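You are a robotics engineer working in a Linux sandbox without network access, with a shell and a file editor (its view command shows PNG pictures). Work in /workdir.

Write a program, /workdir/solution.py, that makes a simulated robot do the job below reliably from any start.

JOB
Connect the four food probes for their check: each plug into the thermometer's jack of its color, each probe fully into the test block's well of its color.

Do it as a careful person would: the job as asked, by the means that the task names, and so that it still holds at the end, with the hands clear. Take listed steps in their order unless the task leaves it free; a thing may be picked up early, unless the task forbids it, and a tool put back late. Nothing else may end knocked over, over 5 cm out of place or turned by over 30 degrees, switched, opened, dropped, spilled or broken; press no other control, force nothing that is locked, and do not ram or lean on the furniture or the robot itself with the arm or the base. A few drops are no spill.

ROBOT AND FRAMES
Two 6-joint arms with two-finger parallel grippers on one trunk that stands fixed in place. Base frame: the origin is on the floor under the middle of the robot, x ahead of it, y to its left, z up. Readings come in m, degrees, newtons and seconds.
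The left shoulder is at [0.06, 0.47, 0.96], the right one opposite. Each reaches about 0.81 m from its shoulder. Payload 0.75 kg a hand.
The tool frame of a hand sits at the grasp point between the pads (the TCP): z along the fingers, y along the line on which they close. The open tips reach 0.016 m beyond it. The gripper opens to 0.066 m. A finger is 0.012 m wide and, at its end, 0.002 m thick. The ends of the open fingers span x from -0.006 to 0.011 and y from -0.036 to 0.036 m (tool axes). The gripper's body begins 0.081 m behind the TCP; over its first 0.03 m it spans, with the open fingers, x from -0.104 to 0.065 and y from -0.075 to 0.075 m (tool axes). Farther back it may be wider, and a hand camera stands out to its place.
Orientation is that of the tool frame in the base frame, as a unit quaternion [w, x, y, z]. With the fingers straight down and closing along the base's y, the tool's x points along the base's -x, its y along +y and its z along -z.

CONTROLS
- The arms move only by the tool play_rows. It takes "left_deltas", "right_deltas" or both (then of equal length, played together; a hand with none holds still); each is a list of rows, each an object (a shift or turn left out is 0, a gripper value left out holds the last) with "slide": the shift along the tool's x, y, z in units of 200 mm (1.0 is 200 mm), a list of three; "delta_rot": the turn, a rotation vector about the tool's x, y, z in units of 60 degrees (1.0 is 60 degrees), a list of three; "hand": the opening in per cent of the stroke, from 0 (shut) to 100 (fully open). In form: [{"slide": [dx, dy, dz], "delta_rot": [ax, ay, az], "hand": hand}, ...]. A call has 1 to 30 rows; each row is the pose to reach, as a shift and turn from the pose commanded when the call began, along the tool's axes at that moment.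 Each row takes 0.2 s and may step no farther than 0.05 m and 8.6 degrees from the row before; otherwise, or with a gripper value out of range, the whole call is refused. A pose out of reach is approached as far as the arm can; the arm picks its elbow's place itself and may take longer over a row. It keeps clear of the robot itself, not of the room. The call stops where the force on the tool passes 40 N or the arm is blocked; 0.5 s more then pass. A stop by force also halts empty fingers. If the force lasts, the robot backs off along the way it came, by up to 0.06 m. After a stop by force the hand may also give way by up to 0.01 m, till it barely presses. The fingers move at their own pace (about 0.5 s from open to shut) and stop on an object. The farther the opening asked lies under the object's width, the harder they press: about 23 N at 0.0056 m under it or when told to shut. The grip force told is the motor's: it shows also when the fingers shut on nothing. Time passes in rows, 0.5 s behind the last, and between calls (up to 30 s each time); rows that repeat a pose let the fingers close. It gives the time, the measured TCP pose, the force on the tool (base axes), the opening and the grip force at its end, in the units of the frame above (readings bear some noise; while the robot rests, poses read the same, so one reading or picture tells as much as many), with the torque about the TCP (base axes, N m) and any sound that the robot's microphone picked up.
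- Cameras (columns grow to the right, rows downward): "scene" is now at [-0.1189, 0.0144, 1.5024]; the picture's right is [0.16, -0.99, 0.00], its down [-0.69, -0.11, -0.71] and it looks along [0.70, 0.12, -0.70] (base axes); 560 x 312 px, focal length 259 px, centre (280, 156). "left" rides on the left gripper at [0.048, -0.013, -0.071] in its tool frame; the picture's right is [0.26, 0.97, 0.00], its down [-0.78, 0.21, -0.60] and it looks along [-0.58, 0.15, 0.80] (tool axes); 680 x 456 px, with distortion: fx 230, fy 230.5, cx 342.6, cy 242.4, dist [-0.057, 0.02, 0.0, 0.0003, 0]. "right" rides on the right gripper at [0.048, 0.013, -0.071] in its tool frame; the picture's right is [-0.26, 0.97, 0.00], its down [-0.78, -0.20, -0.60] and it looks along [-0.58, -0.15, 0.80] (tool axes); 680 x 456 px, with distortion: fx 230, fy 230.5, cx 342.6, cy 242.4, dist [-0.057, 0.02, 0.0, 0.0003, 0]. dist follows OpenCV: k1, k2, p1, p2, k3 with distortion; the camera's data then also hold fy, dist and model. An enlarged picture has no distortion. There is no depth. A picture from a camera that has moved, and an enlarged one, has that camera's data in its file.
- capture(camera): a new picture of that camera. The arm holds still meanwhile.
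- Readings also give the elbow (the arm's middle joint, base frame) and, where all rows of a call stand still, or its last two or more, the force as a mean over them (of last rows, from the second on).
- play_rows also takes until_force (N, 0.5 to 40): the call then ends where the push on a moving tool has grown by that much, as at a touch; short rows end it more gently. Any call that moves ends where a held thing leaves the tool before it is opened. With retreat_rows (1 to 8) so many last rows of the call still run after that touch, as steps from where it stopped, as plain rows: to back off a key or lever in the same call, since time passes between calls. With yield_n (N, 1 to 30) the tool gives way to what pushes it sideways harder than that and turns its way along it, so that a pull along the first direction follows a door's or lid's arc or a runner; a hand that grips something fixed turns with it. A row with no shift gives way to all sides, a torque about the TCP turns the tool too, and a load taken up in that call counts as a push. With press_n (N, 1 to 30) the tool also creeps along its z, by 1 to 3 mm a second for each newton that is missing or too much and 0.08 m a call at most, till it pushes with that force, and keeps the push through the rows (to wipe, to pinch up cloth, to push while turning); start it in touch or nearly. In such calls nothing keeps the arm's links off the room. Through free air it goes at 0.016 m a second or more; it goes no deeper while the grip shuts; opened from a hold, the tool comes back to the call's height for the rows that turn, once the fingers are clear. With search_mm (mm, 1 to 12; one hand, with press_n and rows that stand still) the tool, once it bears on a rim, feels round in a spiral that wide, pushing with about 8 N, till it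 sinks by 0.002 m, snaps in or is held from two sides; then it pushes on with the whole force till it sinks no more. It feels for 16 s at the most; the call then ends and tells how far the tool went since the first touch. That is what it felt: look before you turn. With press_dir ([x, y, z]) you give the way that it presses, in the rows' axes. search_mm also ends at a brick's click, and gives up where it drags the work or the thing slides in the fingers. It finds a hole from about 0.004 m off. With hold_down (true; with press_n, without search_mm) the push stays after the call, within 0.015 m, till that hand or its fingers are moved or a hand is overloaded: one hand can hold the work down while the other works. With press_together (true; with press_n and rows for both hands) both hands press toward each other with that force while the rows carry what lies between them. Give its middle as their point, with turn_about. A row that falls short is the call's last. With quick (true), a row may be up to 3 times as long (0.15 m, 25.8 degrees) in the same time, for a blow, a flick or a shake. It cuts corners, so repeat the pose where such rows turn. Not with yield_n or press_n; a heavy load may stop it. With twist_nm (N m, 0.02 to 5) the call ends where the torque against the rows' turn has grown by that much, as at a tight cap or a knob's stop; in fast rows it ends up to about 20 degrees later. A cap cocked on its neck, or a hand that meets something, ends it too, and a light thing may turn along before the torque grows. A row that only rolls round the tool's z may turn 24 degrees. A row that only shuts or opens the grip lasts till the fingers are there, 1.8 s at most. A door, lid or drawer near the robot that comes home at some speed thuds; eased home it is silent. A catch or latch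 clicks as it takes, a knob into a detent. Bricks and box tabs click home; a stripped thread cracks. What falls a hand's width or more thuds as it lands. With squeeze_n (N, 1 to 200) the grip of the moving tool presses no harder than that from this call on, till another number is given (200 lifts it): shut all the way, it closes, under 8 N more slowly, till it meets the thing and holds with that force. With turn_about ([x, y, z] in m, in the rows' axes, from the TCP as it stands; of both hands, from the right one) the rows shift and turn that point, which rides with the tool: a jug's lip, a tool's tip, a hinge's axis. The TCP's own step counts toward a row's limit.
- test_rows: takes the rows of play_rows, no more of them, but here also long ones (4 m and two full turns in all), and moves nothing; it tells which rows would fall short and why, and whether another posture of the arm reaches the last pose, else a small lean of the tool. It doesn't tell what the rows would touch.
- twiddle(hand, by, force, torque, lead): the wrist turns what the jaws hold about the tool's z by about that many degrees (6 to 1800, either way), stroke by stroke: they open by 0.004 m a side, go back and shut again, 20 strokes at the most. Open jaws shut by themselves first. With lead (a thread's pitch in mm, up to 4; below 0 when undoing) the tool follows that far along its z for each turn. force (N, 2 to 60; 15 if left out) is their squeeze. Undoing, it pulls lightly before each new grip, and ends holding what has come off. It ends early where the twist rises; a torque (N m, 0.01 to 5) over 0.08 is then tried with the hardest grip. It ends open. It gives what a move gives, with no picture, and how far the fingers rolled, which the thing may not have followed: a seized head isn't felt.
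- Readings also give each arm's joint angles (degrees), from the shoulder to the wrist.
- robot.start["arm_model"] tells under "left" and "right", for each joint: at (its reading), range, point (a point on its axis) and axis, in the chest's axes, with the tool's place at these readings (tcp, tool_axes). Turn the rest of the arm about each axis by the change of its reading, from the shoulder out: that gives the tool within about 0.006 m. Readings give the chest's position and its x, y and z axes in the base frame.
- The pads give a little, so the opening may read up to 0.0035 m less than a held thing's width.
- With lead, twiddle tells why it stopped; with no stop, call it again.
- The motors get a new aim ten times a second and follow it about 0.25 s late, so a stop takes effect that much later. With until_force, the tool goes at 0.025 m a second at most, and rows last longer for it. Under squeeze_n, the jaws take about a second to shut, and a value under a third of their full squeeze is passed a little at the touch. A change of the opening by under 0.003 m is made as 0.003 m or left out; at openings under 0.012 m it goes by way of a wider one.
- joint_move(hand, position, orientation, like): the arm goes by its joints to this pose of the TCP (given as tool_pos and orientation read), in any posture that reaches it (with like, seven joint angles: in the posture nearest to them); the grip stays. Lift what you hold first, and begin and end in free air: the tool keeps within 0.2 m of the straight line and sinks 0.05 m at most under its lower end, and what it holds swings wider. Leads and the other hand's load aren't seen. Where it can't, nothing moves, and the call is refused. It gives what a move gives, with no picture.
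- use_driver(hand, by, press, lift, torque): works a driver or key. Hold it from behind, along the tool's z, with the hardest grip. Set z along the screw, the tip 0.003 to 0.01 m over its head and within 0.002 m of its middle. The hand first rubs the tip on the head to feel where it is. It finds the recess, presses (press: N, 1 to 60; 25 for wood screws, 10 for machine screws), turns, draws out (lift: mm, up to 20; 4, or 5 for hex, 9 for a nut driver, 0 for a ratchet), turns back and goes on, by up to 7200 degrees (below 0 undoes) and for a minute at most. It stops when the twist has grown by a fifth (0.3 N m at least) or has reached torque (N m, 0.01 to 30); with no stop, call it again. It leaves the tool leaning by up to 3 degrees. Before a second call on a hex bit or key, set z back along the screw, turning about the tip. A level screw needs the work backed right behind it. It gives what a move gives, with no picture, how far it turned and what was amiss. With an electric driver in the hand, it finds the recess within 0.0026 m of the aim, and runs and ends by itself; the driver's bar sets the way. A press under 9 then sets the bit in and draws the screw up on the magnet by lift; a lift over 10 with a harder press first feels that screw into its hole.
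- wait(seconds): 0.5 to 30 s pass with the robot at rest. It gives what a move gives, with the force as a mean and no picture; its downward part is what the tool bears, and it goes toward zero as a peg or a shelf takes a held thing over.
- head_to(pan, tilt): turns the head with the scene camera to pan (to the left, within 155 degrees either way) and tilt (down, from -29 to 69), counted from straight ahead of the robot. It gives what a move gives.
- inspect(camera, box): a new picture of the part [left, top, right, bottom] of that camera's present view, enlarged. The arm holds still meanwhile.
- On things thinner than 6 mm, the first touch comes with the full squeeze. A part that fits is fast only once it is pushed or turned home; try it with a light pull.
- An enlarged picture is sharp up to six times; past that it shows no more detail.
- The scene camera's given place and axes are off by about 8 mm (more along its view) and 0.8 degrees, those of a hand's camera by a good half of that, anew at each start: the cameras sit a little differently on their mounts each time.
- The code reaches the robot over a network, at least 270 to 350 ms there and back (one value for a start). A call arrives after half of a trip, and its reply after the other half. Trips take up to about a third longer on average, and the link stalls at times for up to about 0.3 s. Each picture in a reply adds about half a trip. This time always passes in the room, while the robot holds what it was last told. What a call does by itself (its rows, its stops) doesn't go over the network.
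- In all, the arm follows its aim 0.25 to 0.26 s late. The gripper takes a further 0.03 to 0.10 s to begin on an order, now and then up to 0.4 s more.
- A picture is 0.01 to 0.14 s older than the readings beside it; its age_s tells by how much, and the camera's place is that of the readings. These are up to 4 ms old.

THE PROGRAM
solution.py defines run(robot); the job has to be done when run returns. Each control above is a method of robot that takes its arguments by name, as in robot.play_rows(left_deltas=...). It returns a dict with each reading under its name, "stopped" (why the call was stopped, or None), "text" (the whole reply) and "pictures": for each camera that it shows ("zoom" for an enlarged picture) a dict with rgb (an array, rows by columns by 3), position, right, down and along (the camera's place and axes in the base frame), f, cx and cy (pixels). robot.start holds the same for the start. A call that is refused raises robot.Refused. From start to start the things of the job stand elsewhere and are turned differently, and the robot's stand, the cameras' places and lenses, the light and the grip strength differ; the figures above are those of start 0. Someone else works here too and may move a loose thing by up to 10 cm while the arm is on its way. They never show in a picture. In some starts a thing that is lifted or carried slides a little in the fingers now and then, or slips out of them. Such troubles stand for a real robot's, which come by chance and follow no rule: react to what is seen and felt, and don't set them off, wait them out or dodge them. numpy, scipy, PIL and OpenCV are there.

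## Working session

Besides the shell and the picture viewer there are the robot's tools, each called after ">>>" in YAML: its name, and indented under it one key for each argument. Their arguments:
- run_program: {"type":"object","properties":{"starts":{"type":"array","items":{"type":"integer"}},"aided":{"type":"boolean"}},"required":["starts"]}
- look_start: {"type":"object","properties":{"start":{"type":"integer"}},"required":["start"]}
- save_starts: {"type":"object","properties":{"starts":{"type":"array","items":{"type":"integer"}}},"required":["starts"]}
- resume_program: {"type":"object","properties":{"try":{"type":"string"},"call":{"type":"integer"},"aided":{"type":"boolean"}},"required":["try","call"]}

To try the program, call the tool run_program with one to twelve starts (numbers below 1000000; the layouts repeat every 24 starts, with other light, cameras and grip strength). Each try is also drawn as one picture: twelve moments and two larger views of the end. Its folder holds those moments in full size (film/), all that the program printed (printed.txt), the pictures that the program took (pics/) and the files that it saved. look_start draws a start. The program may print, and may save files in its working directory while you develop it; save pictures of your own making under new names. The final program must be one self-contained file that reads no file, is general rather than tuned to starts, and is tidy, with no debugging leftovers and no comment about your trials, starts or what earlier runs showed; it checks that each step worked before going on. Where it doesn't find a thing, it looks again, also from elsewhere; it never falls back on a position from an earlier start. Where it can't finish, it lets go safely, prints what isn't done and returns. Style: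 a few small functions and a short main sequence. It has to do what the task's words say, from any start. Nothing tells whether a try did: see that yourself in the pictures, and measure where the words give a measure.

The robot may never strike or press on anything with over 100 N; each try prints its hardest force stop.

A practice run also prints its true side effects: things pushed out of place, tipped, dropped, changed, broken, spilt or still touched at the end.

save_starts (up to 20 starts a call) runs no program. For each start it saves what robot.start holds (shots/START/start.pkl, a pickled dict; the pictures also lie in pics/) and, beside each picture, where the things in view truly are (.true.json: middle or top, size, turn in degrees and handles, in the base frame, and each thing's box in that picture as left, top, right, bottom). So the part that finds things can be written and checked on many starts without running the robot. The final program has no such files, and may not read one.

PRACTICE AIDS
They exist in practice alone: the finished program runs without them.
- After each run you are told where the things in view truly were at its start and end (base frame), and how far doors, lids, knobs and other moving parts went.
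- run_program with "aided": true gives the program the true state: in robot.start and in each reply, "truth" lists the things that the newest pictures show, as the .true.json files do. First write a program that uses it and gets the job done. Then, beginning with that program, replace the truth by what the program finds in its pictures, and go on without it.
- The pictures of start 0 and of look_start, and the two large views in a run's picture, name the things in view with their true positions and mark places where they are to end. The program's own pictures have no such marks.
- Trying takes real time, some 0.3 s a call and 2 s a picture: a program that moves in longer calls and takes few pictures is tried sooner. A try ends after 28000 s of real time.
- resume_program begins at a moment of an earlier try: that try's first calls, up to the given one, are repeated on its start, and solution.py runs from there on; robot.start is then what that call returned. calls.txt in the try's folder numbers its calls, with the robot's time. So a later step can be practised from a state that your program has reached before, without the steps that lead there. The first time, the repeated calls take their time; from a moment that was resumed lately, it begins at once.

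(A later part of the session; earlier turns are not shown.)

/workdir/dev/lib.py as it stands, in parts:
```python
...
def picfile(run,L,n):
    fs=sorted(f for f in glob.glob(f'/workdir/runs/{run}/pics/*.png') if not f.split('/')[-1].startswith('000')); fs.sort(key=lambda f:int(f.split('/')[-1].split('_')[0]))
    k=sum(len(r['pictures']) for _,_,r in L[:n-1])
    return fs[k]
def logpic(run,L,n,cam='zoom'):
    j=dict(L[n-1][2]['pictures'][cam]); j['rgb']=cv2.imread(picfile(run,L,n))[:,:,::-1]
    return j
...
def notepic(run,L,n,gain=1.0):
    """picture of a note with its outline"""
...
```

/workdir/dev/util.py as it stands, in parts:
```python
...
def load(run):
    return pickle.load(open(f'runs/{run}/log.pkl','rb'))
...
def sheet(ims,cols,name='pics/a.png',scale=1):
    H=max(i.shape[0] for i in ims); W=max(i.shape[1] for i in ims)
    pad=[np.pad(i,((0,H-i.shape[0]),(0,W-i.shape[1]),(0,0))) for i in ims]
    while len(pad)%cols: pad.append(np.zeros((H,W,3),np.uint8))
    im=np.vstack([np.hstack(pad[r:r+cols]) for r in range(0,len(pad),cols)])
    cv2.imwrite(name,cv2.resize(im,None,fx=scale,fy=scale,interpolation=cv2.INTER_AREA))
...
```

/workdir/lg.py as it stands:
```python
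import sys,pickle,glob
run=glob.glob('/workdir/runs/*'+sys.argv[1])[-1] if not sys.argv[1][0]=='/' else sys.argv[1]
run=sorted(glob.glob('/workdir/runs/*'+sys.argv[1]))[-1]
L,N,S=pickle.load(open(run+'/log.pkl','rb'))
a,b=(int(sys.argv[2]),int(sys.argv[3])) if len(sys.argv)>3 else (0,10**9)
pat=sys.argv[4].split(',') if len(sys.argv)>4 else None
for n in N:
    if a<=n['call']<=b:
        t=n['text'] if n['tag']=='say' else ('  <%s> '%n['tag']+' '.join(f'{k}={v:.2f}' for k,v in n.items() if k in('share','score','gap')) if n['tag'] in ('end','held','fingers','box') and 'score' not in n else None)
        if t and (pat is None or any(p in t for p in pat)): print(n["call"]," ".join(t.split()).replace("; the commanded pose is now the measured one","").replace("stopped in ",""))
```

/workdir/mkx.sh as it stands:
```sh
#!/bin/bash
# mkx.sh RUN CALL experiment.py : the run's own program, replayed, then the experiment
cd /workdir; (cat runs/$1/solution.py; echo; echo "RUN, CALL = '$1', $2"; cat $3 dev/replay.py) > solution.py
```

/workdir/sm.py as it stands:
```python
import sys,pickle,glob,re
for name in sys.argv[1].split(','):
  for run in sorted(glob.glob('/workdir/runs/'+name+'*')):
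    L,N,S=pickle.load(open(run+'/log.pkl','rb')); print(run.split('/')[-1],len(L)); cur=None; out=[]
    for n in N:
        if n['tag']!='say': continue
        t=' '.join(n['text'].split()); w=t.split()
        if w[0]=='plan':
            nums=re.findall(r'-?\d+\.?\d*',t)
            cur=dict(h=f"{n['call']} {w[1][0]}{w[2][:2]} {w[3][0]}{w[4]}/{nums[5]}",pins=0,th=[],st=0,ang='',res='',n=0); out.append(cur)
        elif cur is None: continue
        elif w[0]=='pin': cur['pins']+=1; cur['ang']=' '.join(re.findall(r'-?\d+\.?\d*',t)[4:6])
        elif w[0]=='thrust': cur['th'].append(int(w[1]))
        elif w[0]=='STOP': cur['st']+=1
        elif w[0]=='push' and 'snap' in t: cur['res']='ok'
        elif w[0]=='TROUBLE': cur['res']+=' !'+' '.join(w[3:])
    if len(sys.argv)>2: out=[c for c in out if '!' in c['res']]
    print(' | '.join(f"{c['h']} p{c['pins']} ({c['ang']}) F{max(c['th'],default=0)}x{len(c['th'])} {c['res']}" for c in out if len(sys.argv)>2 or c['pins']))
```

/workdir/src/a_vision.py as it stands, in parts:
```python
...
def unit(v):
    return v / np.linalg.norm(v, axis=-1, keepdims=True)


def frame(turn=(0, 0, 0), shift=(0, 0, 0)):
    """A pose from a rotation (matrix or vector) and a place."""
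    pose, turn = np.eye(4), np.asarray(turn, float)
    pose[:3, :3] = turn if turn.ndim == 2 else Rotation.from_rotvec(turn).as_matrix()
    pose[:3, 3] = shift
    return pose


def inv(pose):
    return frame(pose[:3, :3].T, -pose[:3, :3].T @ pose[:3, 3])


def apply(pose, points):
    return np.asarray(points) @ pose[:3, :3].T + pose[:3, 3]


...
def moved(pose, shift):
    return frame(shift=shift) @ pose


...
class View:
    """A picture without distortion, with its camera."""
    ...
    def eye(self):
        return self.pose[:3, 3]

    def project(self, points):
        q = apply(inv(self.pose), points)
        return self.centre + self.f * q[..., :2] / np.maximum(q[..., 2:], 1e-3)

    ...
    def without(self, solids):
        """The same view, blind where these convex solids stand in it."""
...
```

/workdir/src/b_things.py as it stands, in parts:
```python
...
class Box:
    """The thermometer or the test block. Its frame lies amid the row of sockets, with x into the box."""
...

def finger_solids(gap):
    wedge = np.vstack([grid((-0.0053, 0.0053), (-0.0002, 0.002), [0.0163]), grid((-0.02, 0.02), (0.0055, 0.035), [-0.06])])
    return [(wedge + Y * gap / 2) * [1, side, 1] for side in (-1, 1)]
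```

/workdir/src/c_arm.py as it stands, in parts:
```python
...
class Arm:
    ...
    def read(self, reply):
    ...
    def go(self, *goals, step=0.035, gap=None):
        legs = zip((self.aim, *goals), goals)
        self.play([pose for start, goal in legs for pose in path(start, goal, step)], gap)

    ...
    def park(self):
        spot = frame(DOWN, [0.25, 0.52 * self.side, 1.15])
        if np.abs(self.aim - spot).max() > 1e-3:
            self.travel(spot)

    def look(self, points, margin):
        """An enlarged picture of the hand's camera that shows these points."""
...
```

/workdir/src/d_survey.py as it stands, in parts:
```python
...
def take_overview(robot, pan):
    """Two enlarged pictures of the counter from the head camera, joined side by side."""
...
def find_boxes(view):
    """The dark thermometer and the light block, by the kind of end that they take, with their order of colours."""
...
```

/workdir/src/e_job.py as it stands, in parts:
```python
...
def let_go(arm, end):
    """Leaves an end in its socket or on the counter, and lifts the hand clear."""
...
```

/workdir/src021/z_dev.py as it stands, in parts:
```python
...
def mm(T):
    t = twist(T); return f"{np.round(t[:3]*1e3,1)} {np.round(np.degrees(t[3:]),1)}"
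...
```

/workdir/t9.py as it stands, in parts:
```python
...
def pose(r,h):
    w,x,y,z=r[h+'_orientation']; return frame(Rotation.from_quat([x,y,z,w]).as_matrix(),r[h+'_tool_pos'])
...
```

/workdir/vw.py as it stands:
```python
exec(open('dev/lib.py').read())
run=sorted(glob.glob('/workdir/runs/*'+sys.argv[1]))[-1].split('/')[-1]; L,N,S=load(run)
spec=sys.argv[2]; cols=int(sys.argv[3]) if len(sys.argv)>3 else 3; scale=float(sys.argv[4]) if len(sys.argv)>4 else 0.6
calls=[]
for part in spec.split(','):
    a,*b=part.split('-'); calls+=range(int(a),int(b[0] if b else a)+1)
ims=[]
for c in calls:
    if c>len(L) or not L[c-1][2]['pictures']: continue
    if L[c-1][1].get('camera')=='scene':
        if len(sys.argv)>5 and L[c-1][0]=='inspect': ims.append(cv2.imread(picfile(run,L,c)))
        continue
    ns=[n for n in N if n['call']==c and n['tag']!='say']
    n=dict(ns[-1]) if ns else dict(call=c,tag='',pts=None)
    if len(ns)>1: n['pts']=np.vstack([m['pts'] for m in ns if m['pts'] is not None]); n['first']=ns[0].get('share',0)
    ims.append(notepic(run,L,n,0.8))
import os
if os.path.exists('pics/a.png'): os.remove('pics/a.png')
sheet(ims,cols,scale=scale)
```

View /workdir/pics/a.png

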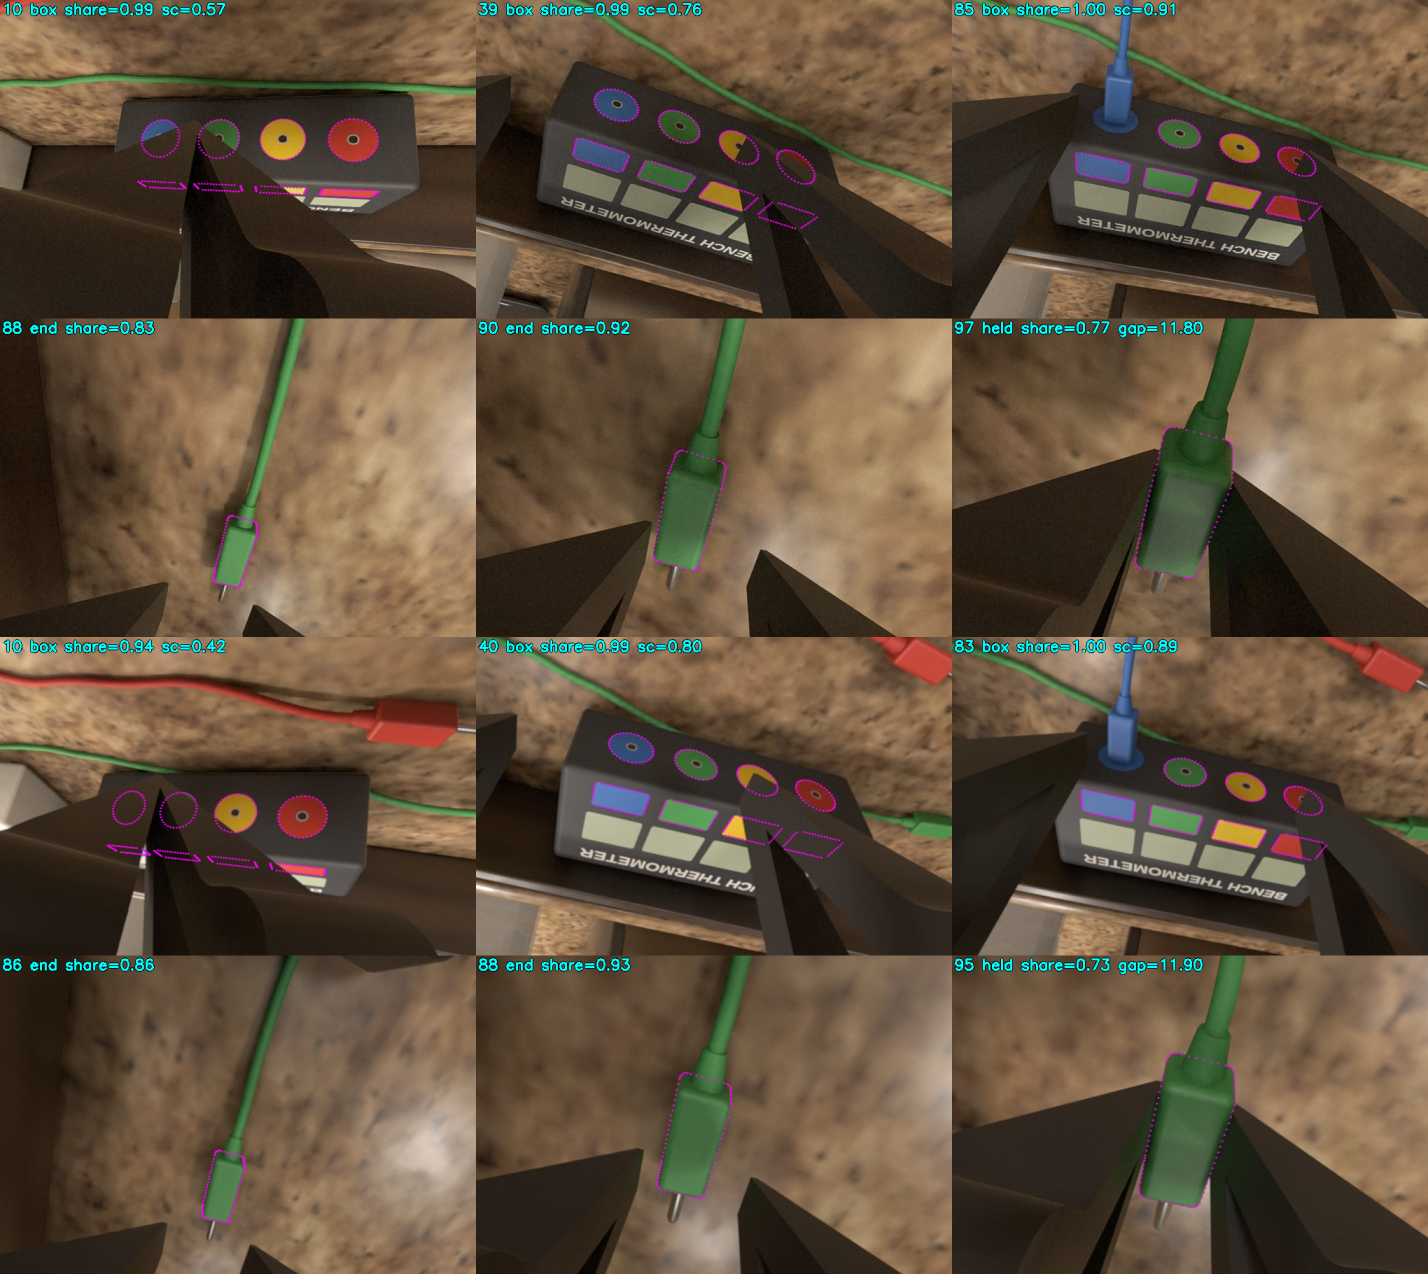

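```bash
cd /workdir && cat > dev/x3.py <<'EOF'
def experiment(v):
    arm,end,bench=v['arm'],v['end'],v['Bench']
    arm.hold=inv(arm.pose)@end.pose
    start=moved(arm.aim,0.006*Z); arm.go(start); f0=arm.force
    for d in WAY:
        arm.go(moved(start,d),step=0.01); print(np.round(np.array(d)*1e3),np.round((arm.pose[:3,3]-start[:3,3])*1e3),np.round(arm.force-f0,1))
        arm.look(apply(end.box.pose,Box.CORNERS*[1.3,1.8,1]),15)
    arm.hold=None; let_go(arm,end); arm.park(); view=take_overview(arm.robot,0); b=find_boxes(view)
    if b: print(mm(b['plug'].pose),mm(end.box.pose))
WAY=[[-0.025*i,0.025*i,0] for i in range(1,5)]
EOF
./mkx.sh 024_start80 93 dev/x3.py; python3 lg.py 024_start79 88 98 | cut -c1-100
```

```text
88 <end> share=0.83
88 end [12.2 11.6 -4.5] [ 2.3 -0.7 1.8]
88 crowd [-0.005 -0.001 -0.008] [0.01, 0.01, 0.01]
90 <end> share=0.92
90 end [-0.7 -2.8 -0.1] [ 3.8 -0.7 0.8]
90 crowd [-0.005 -0.001 -0.008] [0.0, 0.0, 0.01]
91 settle [ 1.6 -0.5 -4.8] [ 0.7 0.4 -0.1] [ 0.7 -1.3 0.7]
92 settle [ 0.1 -1.2 -1.6] [ 0.3 0.2 -0.3] [ 0.4 -0.6 3.5]
93 settle [ 0.1 -1. -1.5] [ 0.3 0.3 -0.1] [ 0.1 -1.1 4.6]
94 settle [-0.1 -0.9 -1.5] [ 0.1 0.3 -0.1] [ 2.3 -1.2 5.4]
95 gap 0.0118
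97 <held> share=0.77 gap=11.80
97 hold [-0.8 0.7 1.5] [ 0. -0.9 0. ] foreign 0.0
97 tips -3.4 -4.2
```

>>> resume_program:
  try: "024_start80"
  call: 93

```text
start 80: the program ran to its end; ended at 180 s after 17 calls; force stops 0; side effects: none; picture: runs/025_start80/film.png
truly, at the start (base frame, m): yellow lead middle [0.271, 0.116, 0.913]; yellow plug middle [0.271, 0.366, 0.916], turned -71.0 degrees; yellow probe middle [0.272, -0.161, 0.917], turned -150.0 degrees; blue lead middle [0.314, 0.068, 0.913]; blue plug middle [0.317, 0.318, 0.916], turned -82.0 degrees; blue probe middle [0.31, -0.208, 0.917], turned -176.0 degrees; red lead middle [0.335, -0.06, 0.913]; red plug middle [0.354, 0.19, 0.916], turned 94.0 degrees; red probe middle [0.311, -0.335, 0.917], turned 38.0 degrees; green lead middle [0.412, 0.024, 0.913]; green plug middle [0.418, 0.272, 0.918], turned -92.0 degrees; green probe middle [0.403, -0.252, 0.917], turned -148.0 degrees; bench thermometer middle [0.448, 0.111, 0.939], turned -79.0 degrees; test block middle [0.467, -0.132, 0.938], turned -89.0 degrees; pomegranate middle [0.6, -0.145, 0.954], turned -90.0 degrees; measuring jug middle [0.625, -0.01, 0.982], turned 20.0 degrees
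truly, at the end (base frame, m): yellow lead middle [0.271, 0.116, 0.913]; yellow plug middle [0.271, 0.366, 0.916], turned -59.0 degrees; yellow probe middle [0.272, -0.161, 0.917], turned 145.0 degrees; blue lead middle [0.269, 0.012, 0.919]; blue plug middle [0.382, 0.158, 0.942], turned -159.0 degrees; blue probe middle [0.311, -0.229, 0.917], turned -156.0 degrees; red lead middle [0.336, -0.06, 0.913]; red plug middle [0.354, 0.19, 0.916], turned 76.0 degrees; red probe middle [0.311, -0.335, 0.917], turned 13.0 degrees; green lead middle [0.387, 0.134, 0.913]; green plug middle [0.338, 0.376, 0.916], turned 63.0 degrees; green probe middle [0.406, -0.142, 0.917], turned 164.0 degrees; bench thermometer middle [0.412, 0.225, 0.939], turned -71.0 degrees
truly, parts that move: steel roll-top box lid turns from 0 (shut) to 78 (open) degrees: -0 at the start, -0 to -0 on the way, -0 at the end
[-25.  25.   0.] [-28.  11.  -5.] [ 8.  -9.   1.1]
[-50.  50.   0.] [-52.  35.  -4.] [ 8.  -8.2  1.2]
[-75.  75.   0.] [-76.  62.  -3.] [ 7.5 -7.5 -0.1]
[-100.  100.    0.] [-101.   89.   -3.] [ 8.  -7.6  0.8]
[365.1 218.4 940. ] [ 0.   0.  18.8] [420.1 127.6 940. ] [0.  0.  2.9]
```

```bash
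cd /workdir && python3 sm.py 024_start81 | cut -c1-900; python3 lg.py 024_start81 330 450 "pin,hold,TROUBLE,STOP,gap,plan" | cut -c1-170 | head -40; python3 sm.py 024_start73 x | cut -c1-300;  python3 lg.py 024_start73 350 435 "pin,hold,TROUBLE,STOP" | cut -c1-170 | head -20
```

```text
024_start81 559
40 bpl l15/-20. p4 (0.3 -0.4) F25x3 ok | 88 gpl l15/-10. p4 (-0.2 -0.4) F15x1 ok | 127 ypl l15/0. p3 (-0.5 -0.8) F20x2 ok | 171 rpl l12/0. p3 (-0.2 -0.5) F20x2 ok | 233 gpr r12/0. p3 (-0.3 -0.3) F20x6 ok | 275 rpr r12/0. p3 (-0.1 0.1) F15x4 ok | 356 ypr r12/0. p1 (0. -0.) F0x0  !it or its socket is lost from sight | 382 ypr r12/0. p1 (-0.2 0.2) F0x0  !it or its socket is lost from sight | 409 bpr r12/0. p3 (0.3 0.2) F20x5 ok | 451 ypr r12/0. p1 (0. -0.) F0x0  !it or its socket is lost from sight | 478 ypr r12/0. p1 (0. 0.1) F0x0  !it or its socket is lost from sight | 505 ypr r12/0. p1 (0.3 0.2) F0x0  !it or its socket is lost from sight | 532 ypr r12/0. p1 (0.2 0.2) F0x0  !it or its socket is lost from sight
331 gap 0.0204
335 TROUBLE blue probe the fingers did not get it alone
340 plan blue probe right 12 0 [0. 0. 0.] [0. 0. 0.] at [-139.3 -56.8 -23. ] [ 0. 0. -63.7]
348 STOP row 4 (right hand): the force on the tool passed its limit at 55 N (the readings are from after the stop) 0.0374 [-2. -0.6 1.2]
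351 TROUBLE blue probe row 4 (right hand): the force on the tool passed its limit at 55 N (the readings are from after the stop)
356 plan yellow probe right 12 0 [0. 0. 0.] [0. 0. 0.] at [-168.8 -27.9 -23. ] [ 0. 0. -66.7]
365 gap 0.0129
367 <held> share=0.87 gap=12.90
367 hold [-2.6 3.3 3. ] [ 0. -1.4 -0.7] foreign 0.0
370 <held> share=0.91 gap=12.90
370 hold [-0. -0.1 -0. ] [ 0.1 0.1 -0.5] foreign 0.0
372 pin [-10.2 0.3 6.5] [ 0.1 0. -0. ] slip [ 0.1 -0. -0.1] [ 0. -0.1 0.1] 0.0 0.9
377 TROUBLE yellow probe it or its socket is lost from sight
382 plan yellow probe right 12 0 [0. 0. 0.] [0. 0. 0.] at [-111.4 -50.9 -23. ] [ 0. 0. -39.7]
391 gap 0.0129
393 <held> share=0.79 gap=12.90
393 hold [-0.7 0.6 -0. ] [ 0. -0.8 -0.3] foreign 0.0
396 <held> share=0.90 gap=12.90
396 hold [0. 0. 0.] [ 0.1 -0.2 -0.2] foreign 0.0
398 pin [-16.7 3.4 8.8] [ 0.3 -0.2 0.2] slip [ 0.1 -0. -0.2] [ 0. -0.3 0.1] 0.11 0.91
404 TROUBLE yellow probe it or its socket is lost from sight
409 plan blue probe right 12 0 [0. 0. 0.] [0. 0. 0.] at [-134.6 -71.1 -23. ] [ 0. 0. -39.7]
418 gap 0.0129
420 <held> share=0.71 gap=12.90
420 hold [-5.3 -1.7 4.3] [-0.1 -1.1 -0.7] foreign 0.0
423 <held> share=0.89 gap=12.90
423 hold [-0.1 0. 0.1] [-0.2 0.5 -0.3] foreign 0.0
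425 pin [-15.7 1. 8. ] [-0.6 -0. -0. ] slip [ 0.1 0. -0.1] [-0.2 0. -0. ] 0.82 0.91
427 pin [-7.2 0. 3. ] [0. 0.1 0.1] slip [-0.1 -0. 0.1] [-0.2 -0. 0.1] 0.84 0.93
433 pin [10.1 -0. -0.4] [-0.2 0.3 0.2] slip [-0. 0. 0.1] [-0.2 0.1 0.1] 0.77 0.93
024_start73 435
362 ypr r12/0. p1 (0.1 0.2) F0x0  !it or its socket is lost from sight
373 hold [ 0.2 -0.7 2. ] [0.1 2.4 0.2] foreign 0.0
376 hold [ 0.1 -0. -0.6] [ 0.4 -4. -0.4] foreign 0.0
378 pin [-13.9 -3.1 9.2] [0.2 0.1 0.2] slip [ 0.1 -0. 0. ] [ 0.1 0.1 -0. ] 0.0 0.92
384 TROUBLE yellow probe it or its socket is lost from sight
400 hold [-0.7 -2.1 1.5] [ 0.4 -0. -0.2] foreign 0.0
403 hold [ 0.1 0. -0.2] [ 0.3 -0.4 0.1] foreign 0.0
405 pin [-15. -0.5 16.5] [ 0.8 -0.9 -0.2] slip [ 0.1 -0. -0.1] [ 0.3 -0.3 0. ] 0.64 0.88
407 pin [-7.9 1.8 5.6] [0. 0.1 0.2] slip [ 0. -0. 0.1] [0.1 0.1 0.1] 0.96 0.89
409 pin [-6.8 2.1 3.6] [0. 0. 0.2] slip [-0. -0. -0.] [-0. -0.1 0.1] 0.98 0.9
415 pin [9.3 0.1 0.1] [ 0.2 -0.2 0.2] slip [-0. -0. 0.] [-0.1 -0.1 0. ] 0.99 0.87
```

```bash
cd /workdir && python3 vw.py 024_start81 358,372,398,467,494,521 3 0.7; cp pics/a.png pics/b.png;  python3 vw.py 024_start73 378,405,407 3 0.7; python3 -c "
import cv2,numpy as np
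a,b=cv2.imread('pics/b.png'),cv2.imread('pics/a.png'); cv2.imwrite('pics/a.png',np.vstack([a,b]))"
```

```text
(no output)
```

View /workdir/pics/a.png

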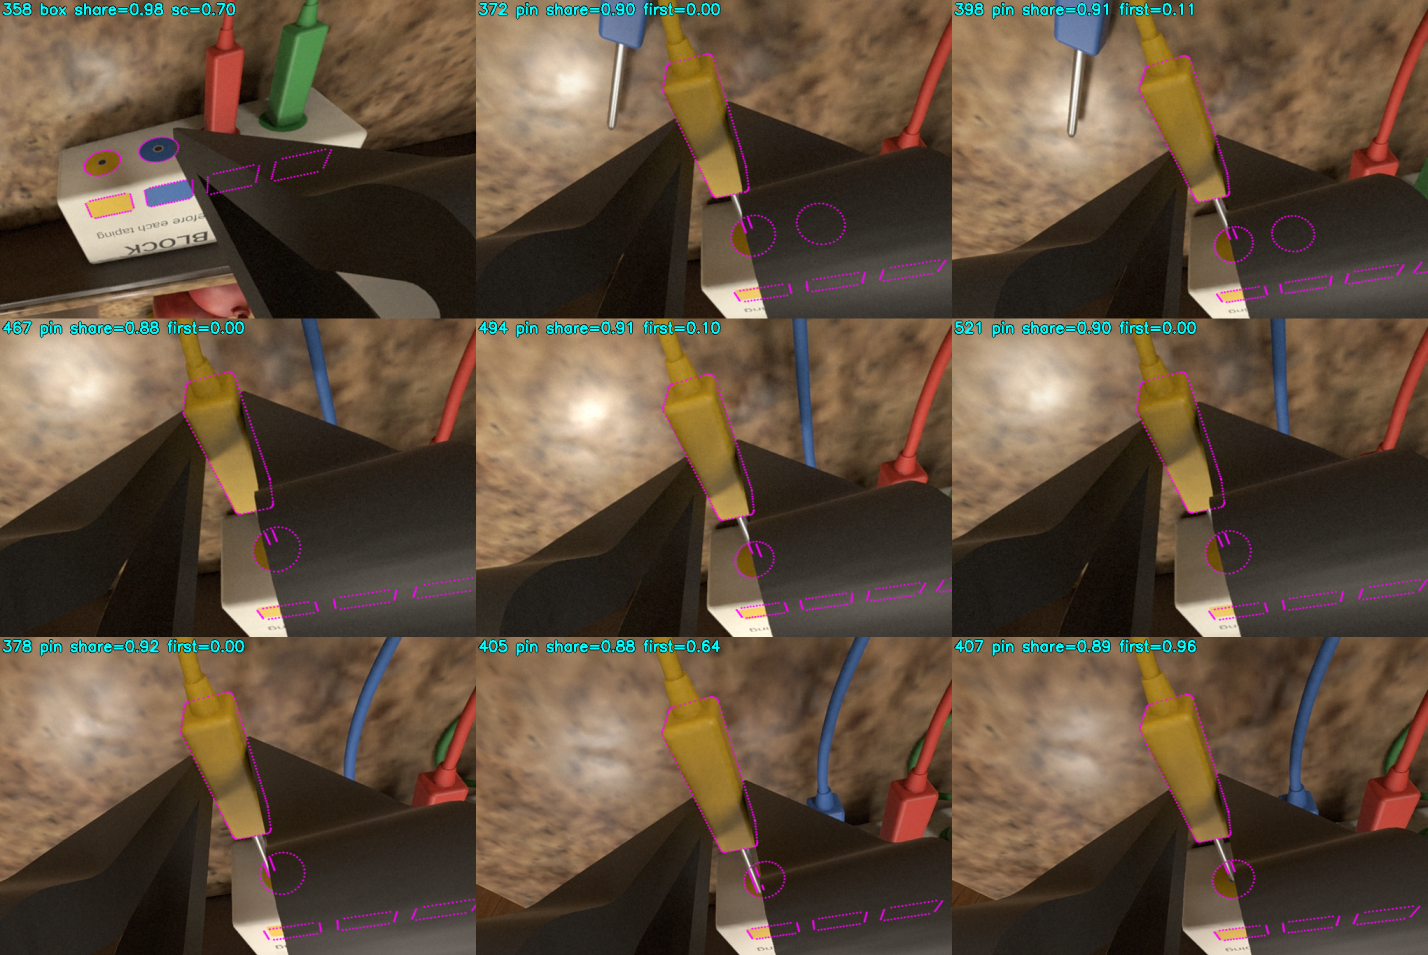

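```bash
cd /workdir && cat > t25.py <<'EOF'
exec(open('dev/lib.py').read())
ims=[]
for spec in sys.argv[1:]:
    run,cs=spec.split(':'); L,N,S=load(run)
    for c in map(int,cs.split(',')):
        n=[n for n in N if n['call']==c and n['tag']=='socket'][0]
        im=notepic(run,L,dict(n,pts=None),0.6); cl=np.unpackbits(n['clear'])[:np.prod(n['shape'])].reshape(n['shape'])
        cv2.drawContours(im,cv2.findContours(cl,cv2.RETR_LIST,cv2.CHAIN_APPROX_NONE)[0],-1,(0,255,0),1); ims.append(im)
sheet(ims,2,scale=1)
EOF
python3 t25.py 024_start81:372,467 024_start73:378 022_start91:62; python3 t23.py 0.01 | grep 024_ | cut -c1-100
```

```text
Traceback (most recent call last):
  File "/workdir/t23.py", line 11, in <module>
    p=S['pictures'][name]; cam=frame(np.c_[p['right'],p['down'],p['along']],p['position'])
      ~~~~~~~~~~~~~^^^^^^
KeyError: 'right'
```

View /workdir/pics/a.png

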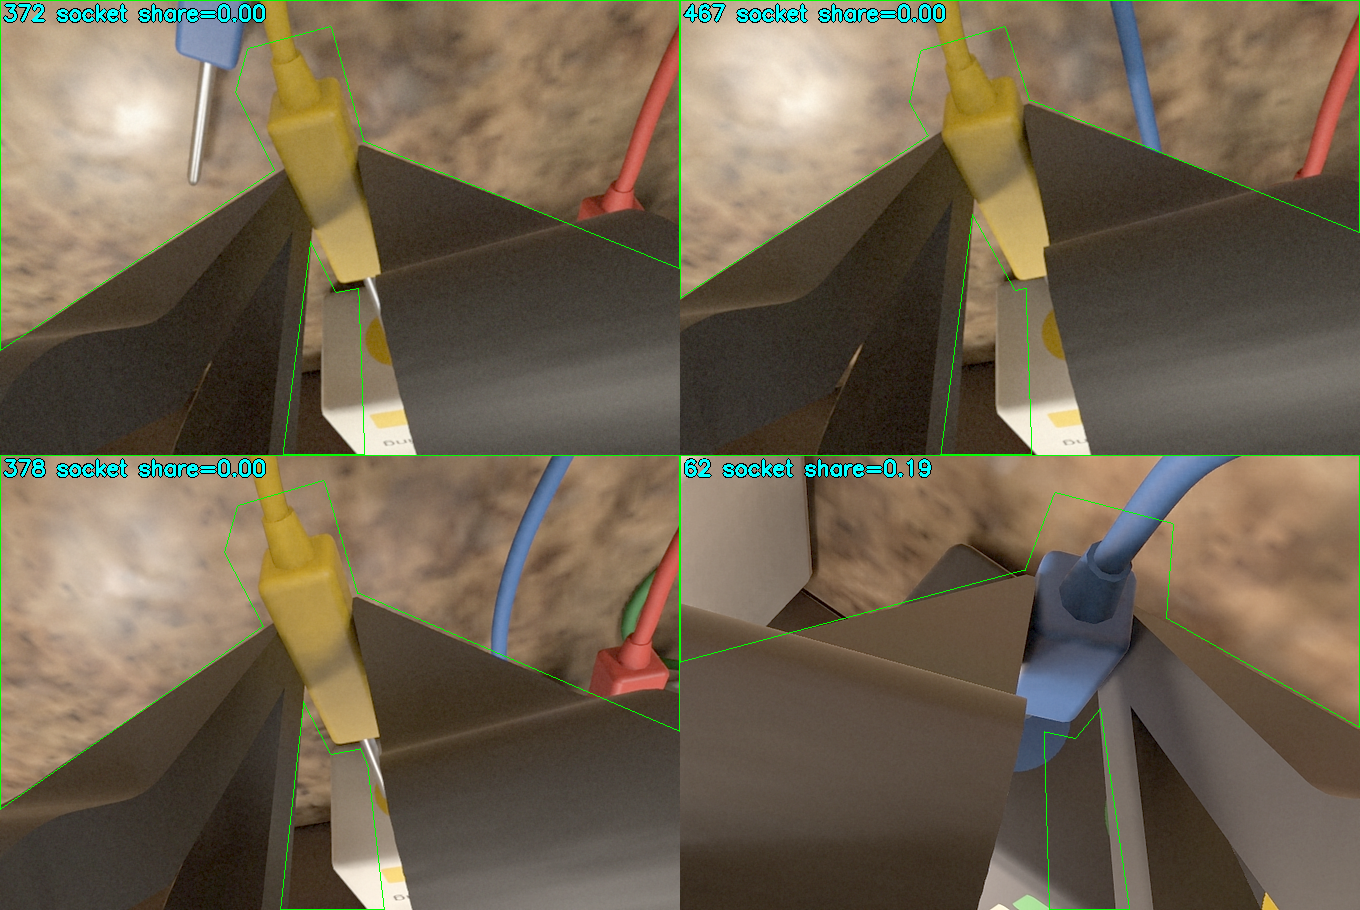

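```bash
cd /workdir && cat > t26.py <<'EOF'
exec(open('dev/lib.py').read())
from scipy.optimize import least_squares
data=[]
for run in sorted(glob.glob('runs/02[024]*')):
    run=run[5:]; L,N,S=load(run); mounts={}
    for n in N:
        c=n['call']
        if n['tag']=='fingers' and n['share']>.6:
            name=L[c-1][1]['camera']; p=S['pictures'][name]; cam=frame(Rotation.from_matrix(np.c_[p['right'],p['down'],p['along']]).as_matrix(),p['position'])
            w,x,y,z=S[name+'_orientation']; mounts[name]=inv(n['pose'])@inv(frame(Rotation.from_quat([x,y,z,w]).as_matrix(),S[name+'_tool_pos']))@cam
        if n['tag']=='held':
            name=L[c-1][1]['camera']; data.append((run,c,name,mounts[name],n['gap']*1e-3))
        if n['tag']=='socket':
            name=L[c-1][1]['camera']; data.append((run,-c,name,mounts[name],data[-1][4]))
pickle.dump(data,open('dev/mounts.pkl','wb'))
seen=set(); ims=[]
for run,c,name,m,gap in data:
    if (run,name) in seen or c>0 or gap<0.0125: continue
    seen.add((run,name)); print(run,c,name,np.round(m[:3,3]*1e3,1),gap)
EOF
python3 t26.py
```

```text
020_start51 -257 right [ 45.5  14.6 -78.8] 0.0129
020_start52 -317 right [ 48.1  16.6 -72. ] 0.013000000000000001
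020_start61 -313 right [ 41.5  10.1 -74.4] 0.0129
020_start67 -247 right [ 52.    7.1 -74.5] 0.0129
022_start76 -265 right [ 43.9  11.4 -69.2] 0.013000000000000001
022_start77 -264 right [ 44.4   6.6 -66.5] 0.013000000000000001
022_start88 -292 right [ 45.8  12.7 -66.1] 0.013000000000000001
022_start89 -250 right [ 42.3  14.3 -66.1] 0.0129
022_start91 -269 right [ 45.6   9.5 -70.8] 0.0133
024_start109 -289 right [ 47.   12.6 -73.2] 0.0129
024_start72 -243 right [ 50.9  10.4 -76. ] 0.013000000000000001
024_start73 -248 right [ 44.8  16.  -66.7] 0.0128
024_start74 -241 right [ 46.1  10.4 -69.4] 0.0128
024_start75 -236 right [ 43.8  15.4 -68.9] 0.0129
024_start78 -272 right [ 44.8   8.6 -66.8] 0.013000000000000001
024_start81 -249 right [ 43.6  18.  -69.2] 0.0129
024_start94 -245 right [ 41.2  13.3 -67.4] 0.0129
```

```bash
cd /workdir && cat > t27.py <<'EOF'
exec(open('dev/lib.py').read())
ims=[]
for run,c in (('020_start51',257),('020_start67',247),('022_start77',264),('024_start72',243),('024_start81',249),('024_start94',245)):
    L,N,S=load(run); im=cv2.imread(picfile(run,L,c)); im=(255*(im/255)**0.6).astype(np.uint8); ims.append(im)
sheet(ims,2,scale=1)
EOF
python3 t27.py
```

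```text
(no output)
```

View /workdir/pics/a.png

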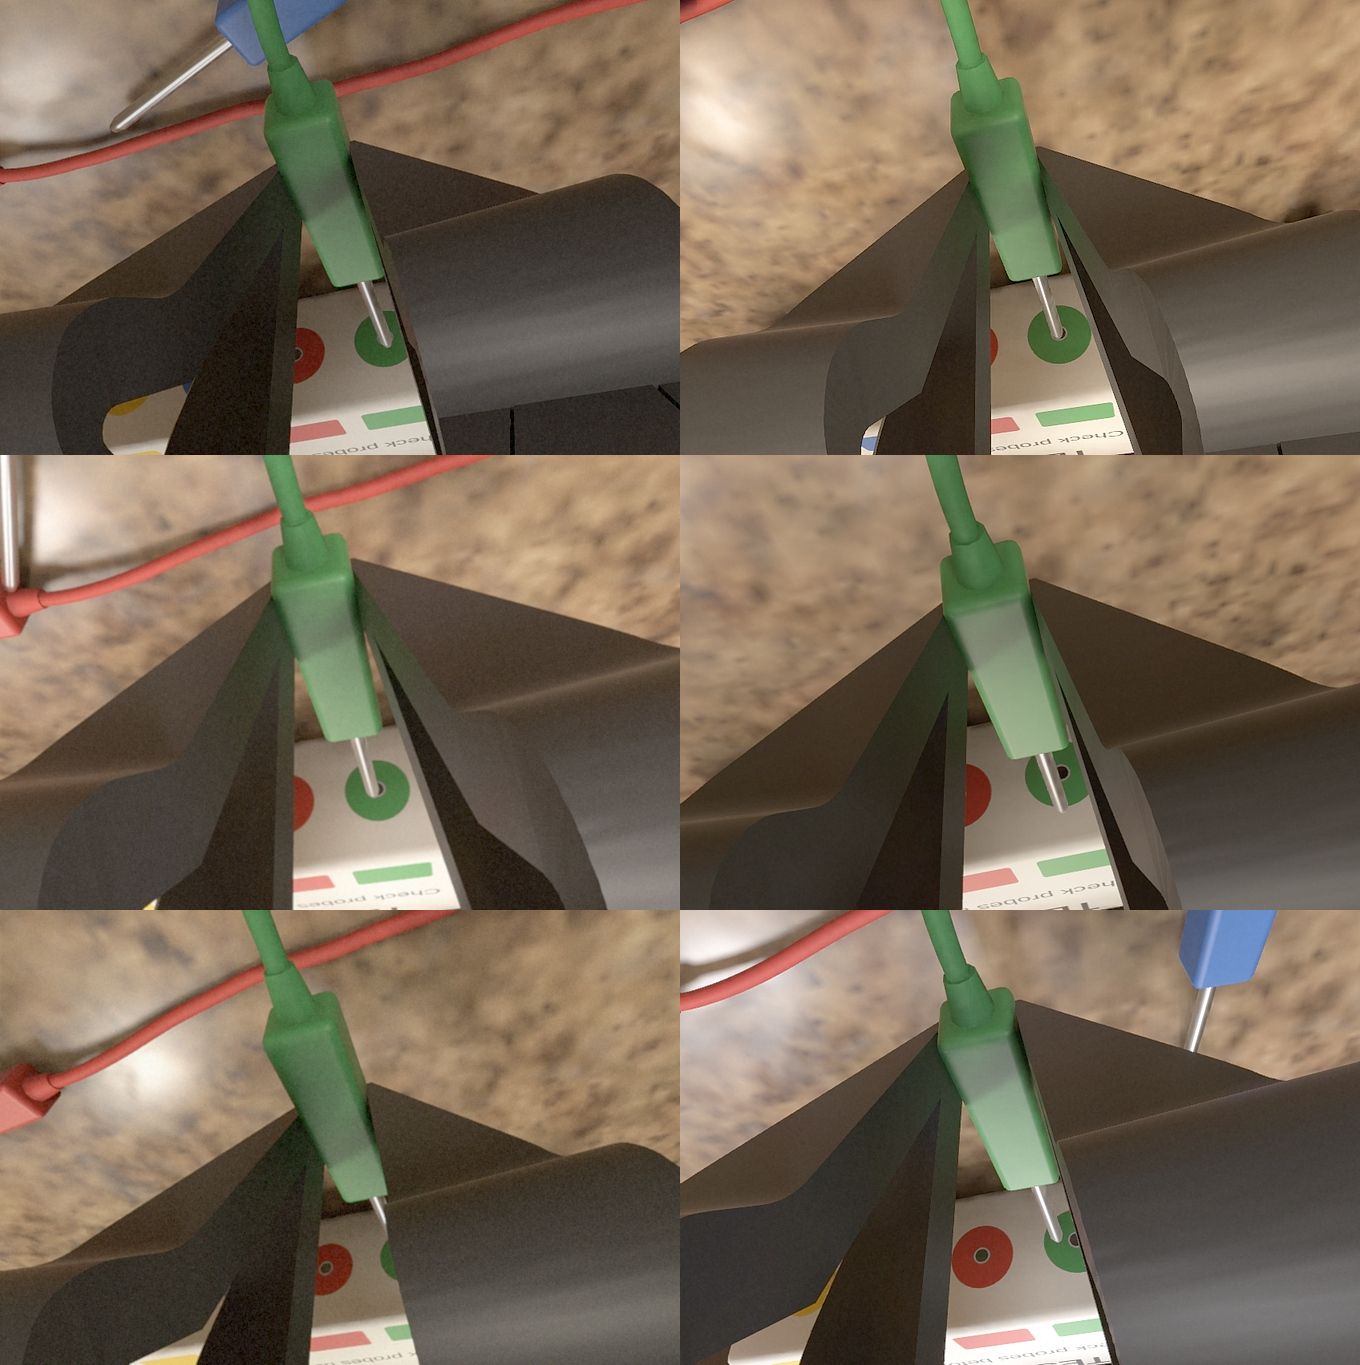

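```bash
cd /workdir && cat > t28.py <<'EOF'
exec(open('dev/lib.py').read())
from scipy.optimize import least_squares
D={(r,abs(c)):(m,g) for r,c,n,m,g in pickle.load(open('dev/mounts.pkl','rb'))}
def V(run,c):
    L,N,S=load(run); v=View(logpic(run,L,c)); v.pose,g=D[run,c]; return v,g
front=[(V('020_start67',247),[(372,222),(453,452)]),(V('022_start77',264),[(368,180),(466,452)]),(V('024_start72',243),[(392,285),(453,452)]),(V('024_start94',245),[(386,280),(430,452)]),(V('020_start51',257),[(432,452)])]
def dist(v,a,b,p):
    a,b=v.project(np.array([a,b])); d=unit(b-a); return d[0]*(p[1]-a[1])-d[1]*(p[0]-a[0])
def res(x): return [dist(v,[-.0053,g/2+x[2],.0163],[-x[0],g/2+x[1],-.06],p) for (v,g),P in front for p in P]+[(x[0]-.02)*100]
r=least_squares(res,[.02,.0075,0],x_scale=1e-3); print(r.x,np.round(r.fun,1))
corner=[(V('024_start81',249),(386,293)),(V('020_start67',247),(428,268)),(V('022_start77',264),(452,255)),(V('024_start72',243),(424,295)),(V('024_start94',245),(380,230)),(V('020_start51',257),(386,236)),(V('024_start73',378),(380,298))]
r=least_squares(lambda x:np.concatenate([v.project(x+Y*g/2)-p for (v,g),p in corner]),[.02,.006,-.04],x_scale=1e-3); print(r.x,np.round(r.fun,1)); C=r.x
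hub=[(V('024_start81',249),(416,452)),(V('024_start73',378),(414,452)),(V('024_start81',372),(416,452)),(V('024_start81',467),(409,452)),(V('022_start77',264),(607,452)),(V('024_start72',243),(490,452)),(V('020_start67',247),(523,452))]
for (v,g),p in hub:
    ray=v.pose[:3,:3]@np.r_[(p-v.centre)/v.f,1]
    # meets the plane y = g/2 + 0.1*(0.0163-z)
    k=(C[1])/(0.0163-C[2]); t=(g/2+k*(.0163-v.eye[2])-v.eye[1])/(ray[1]+k*ray[2]); print(k,np.round((v.eye+t*ray-Y*g/2)*1e3,1))
EOF
python3 t28.py
```

```text
[ 0.0136  0.0065 -0.0002] [ 2.6  2.7 -1.6 -0.   1.4 -5.4 -0.9  2.7 -0.4 -0.6]
[ 0.0175  0.0055 -0.0401] [-6.8  1.6  5.4 11.4 -1.9 -1.7  2.1 -8.8  2.4 -2.2 -2.5 10.7  0.5 -6.5]
0.09697251679488782 [ 11.1   6.7 -52.8]
0.09697251679488782 [ 20.2   6.9 -55.2]
0.09697251679488782 [  7.1   6.6 -51.6]
0.09697251679488782 [  8.5   6.7 -53. ]
0.09697251679488782 [ 23.1   7.2 -57.8]
0.09697251679488782 [ 15.5   6.8 -54. ]
0.09697251679488782 [ 18.8   7.3 -58.9]
```

```bash
cd /workdir && cat > t29.py <<'EOF'
exec(open('dev/lib.py').read())
D={(r,abs(c)):(m,g) for r,c,n,m,g in pickle.load(open('dev/mounts.pkl','rb'))}
ims=[]
for run,c in (('020_start51',257),('020_start67',247),('022_start77',264),('024_start81',467),('024_start81',372),('024_start73',378),('024_start94',245),('022_start91',62),('024_start80',60)):
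    L,N,S=load(run); v=View(logpic(run,L,c)); v.pose,g=D[run,c]; im=cv2.imread(picfile(run,L,c)); im=(255*(im/255)**0.6).astype(np.uint8)
    cl=np.uint8(v.without(finger_solids(g)).clear>.5)
    cv2.drawContours(im,cv2.findContours(cl,cv2.RETR_LIST,cv2.CHAIN_APPROX_NONE)[0],-1,(0,255,0),1); ims.append(im[100:,100:600])
sheet(ims,3,scale=1)
EOF
sed -i 's/grid((-0.02, 0.02), (0.0055, 0.035), \[-0.06\])/grid((-0.016, 0.023), (0.0069, 0.035), [-0.06])/' src/b_things.py; python3 t29.py
```

```text
(no output)
```

View /workdir/pics/a.png

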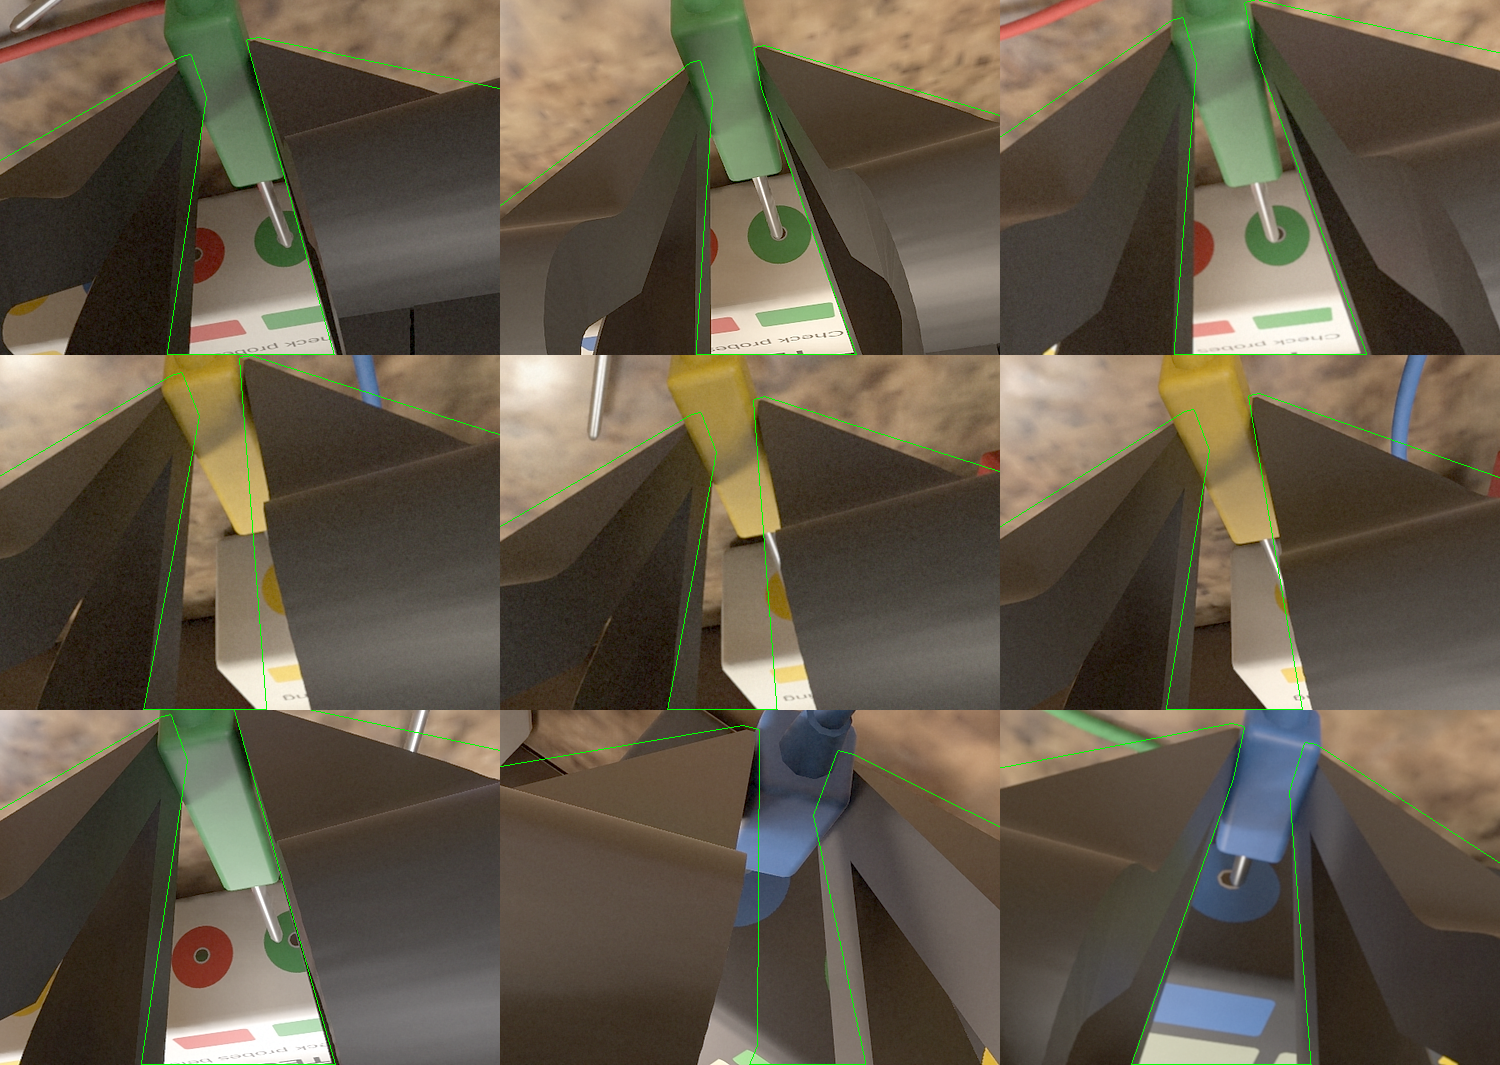

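```bash
cd /workdir && python3 - <<'EOF'
s=open('src/b_things.py').read()
a=s.index('def finger_solids(gap):')
s=s[:a]+'''def finger_solids(gap):
    """The corners of the fingers, in the tool's frame."""
    pad = np.array([[-0.0053, -0.0002, 0.0163], [0.0053, -0.0002, 0.0163], [0.0175, 0.0057, -0.04],
                    [0.022, 0.0085, -0.058], [-0.019, 0.0066, -0.06]])
    back = pad + np.outer([0.002, 0.002, 0.025, 0.028, 0.028], Y)
    return [(np.vstack([pad, back]) + Y * gap / 2) * [1, side, 1] for side in (-1, 1)]
'''
open('src/b_things.py','w').write(s)
EOF
python3 t29.py
```

```text
(no output)
```

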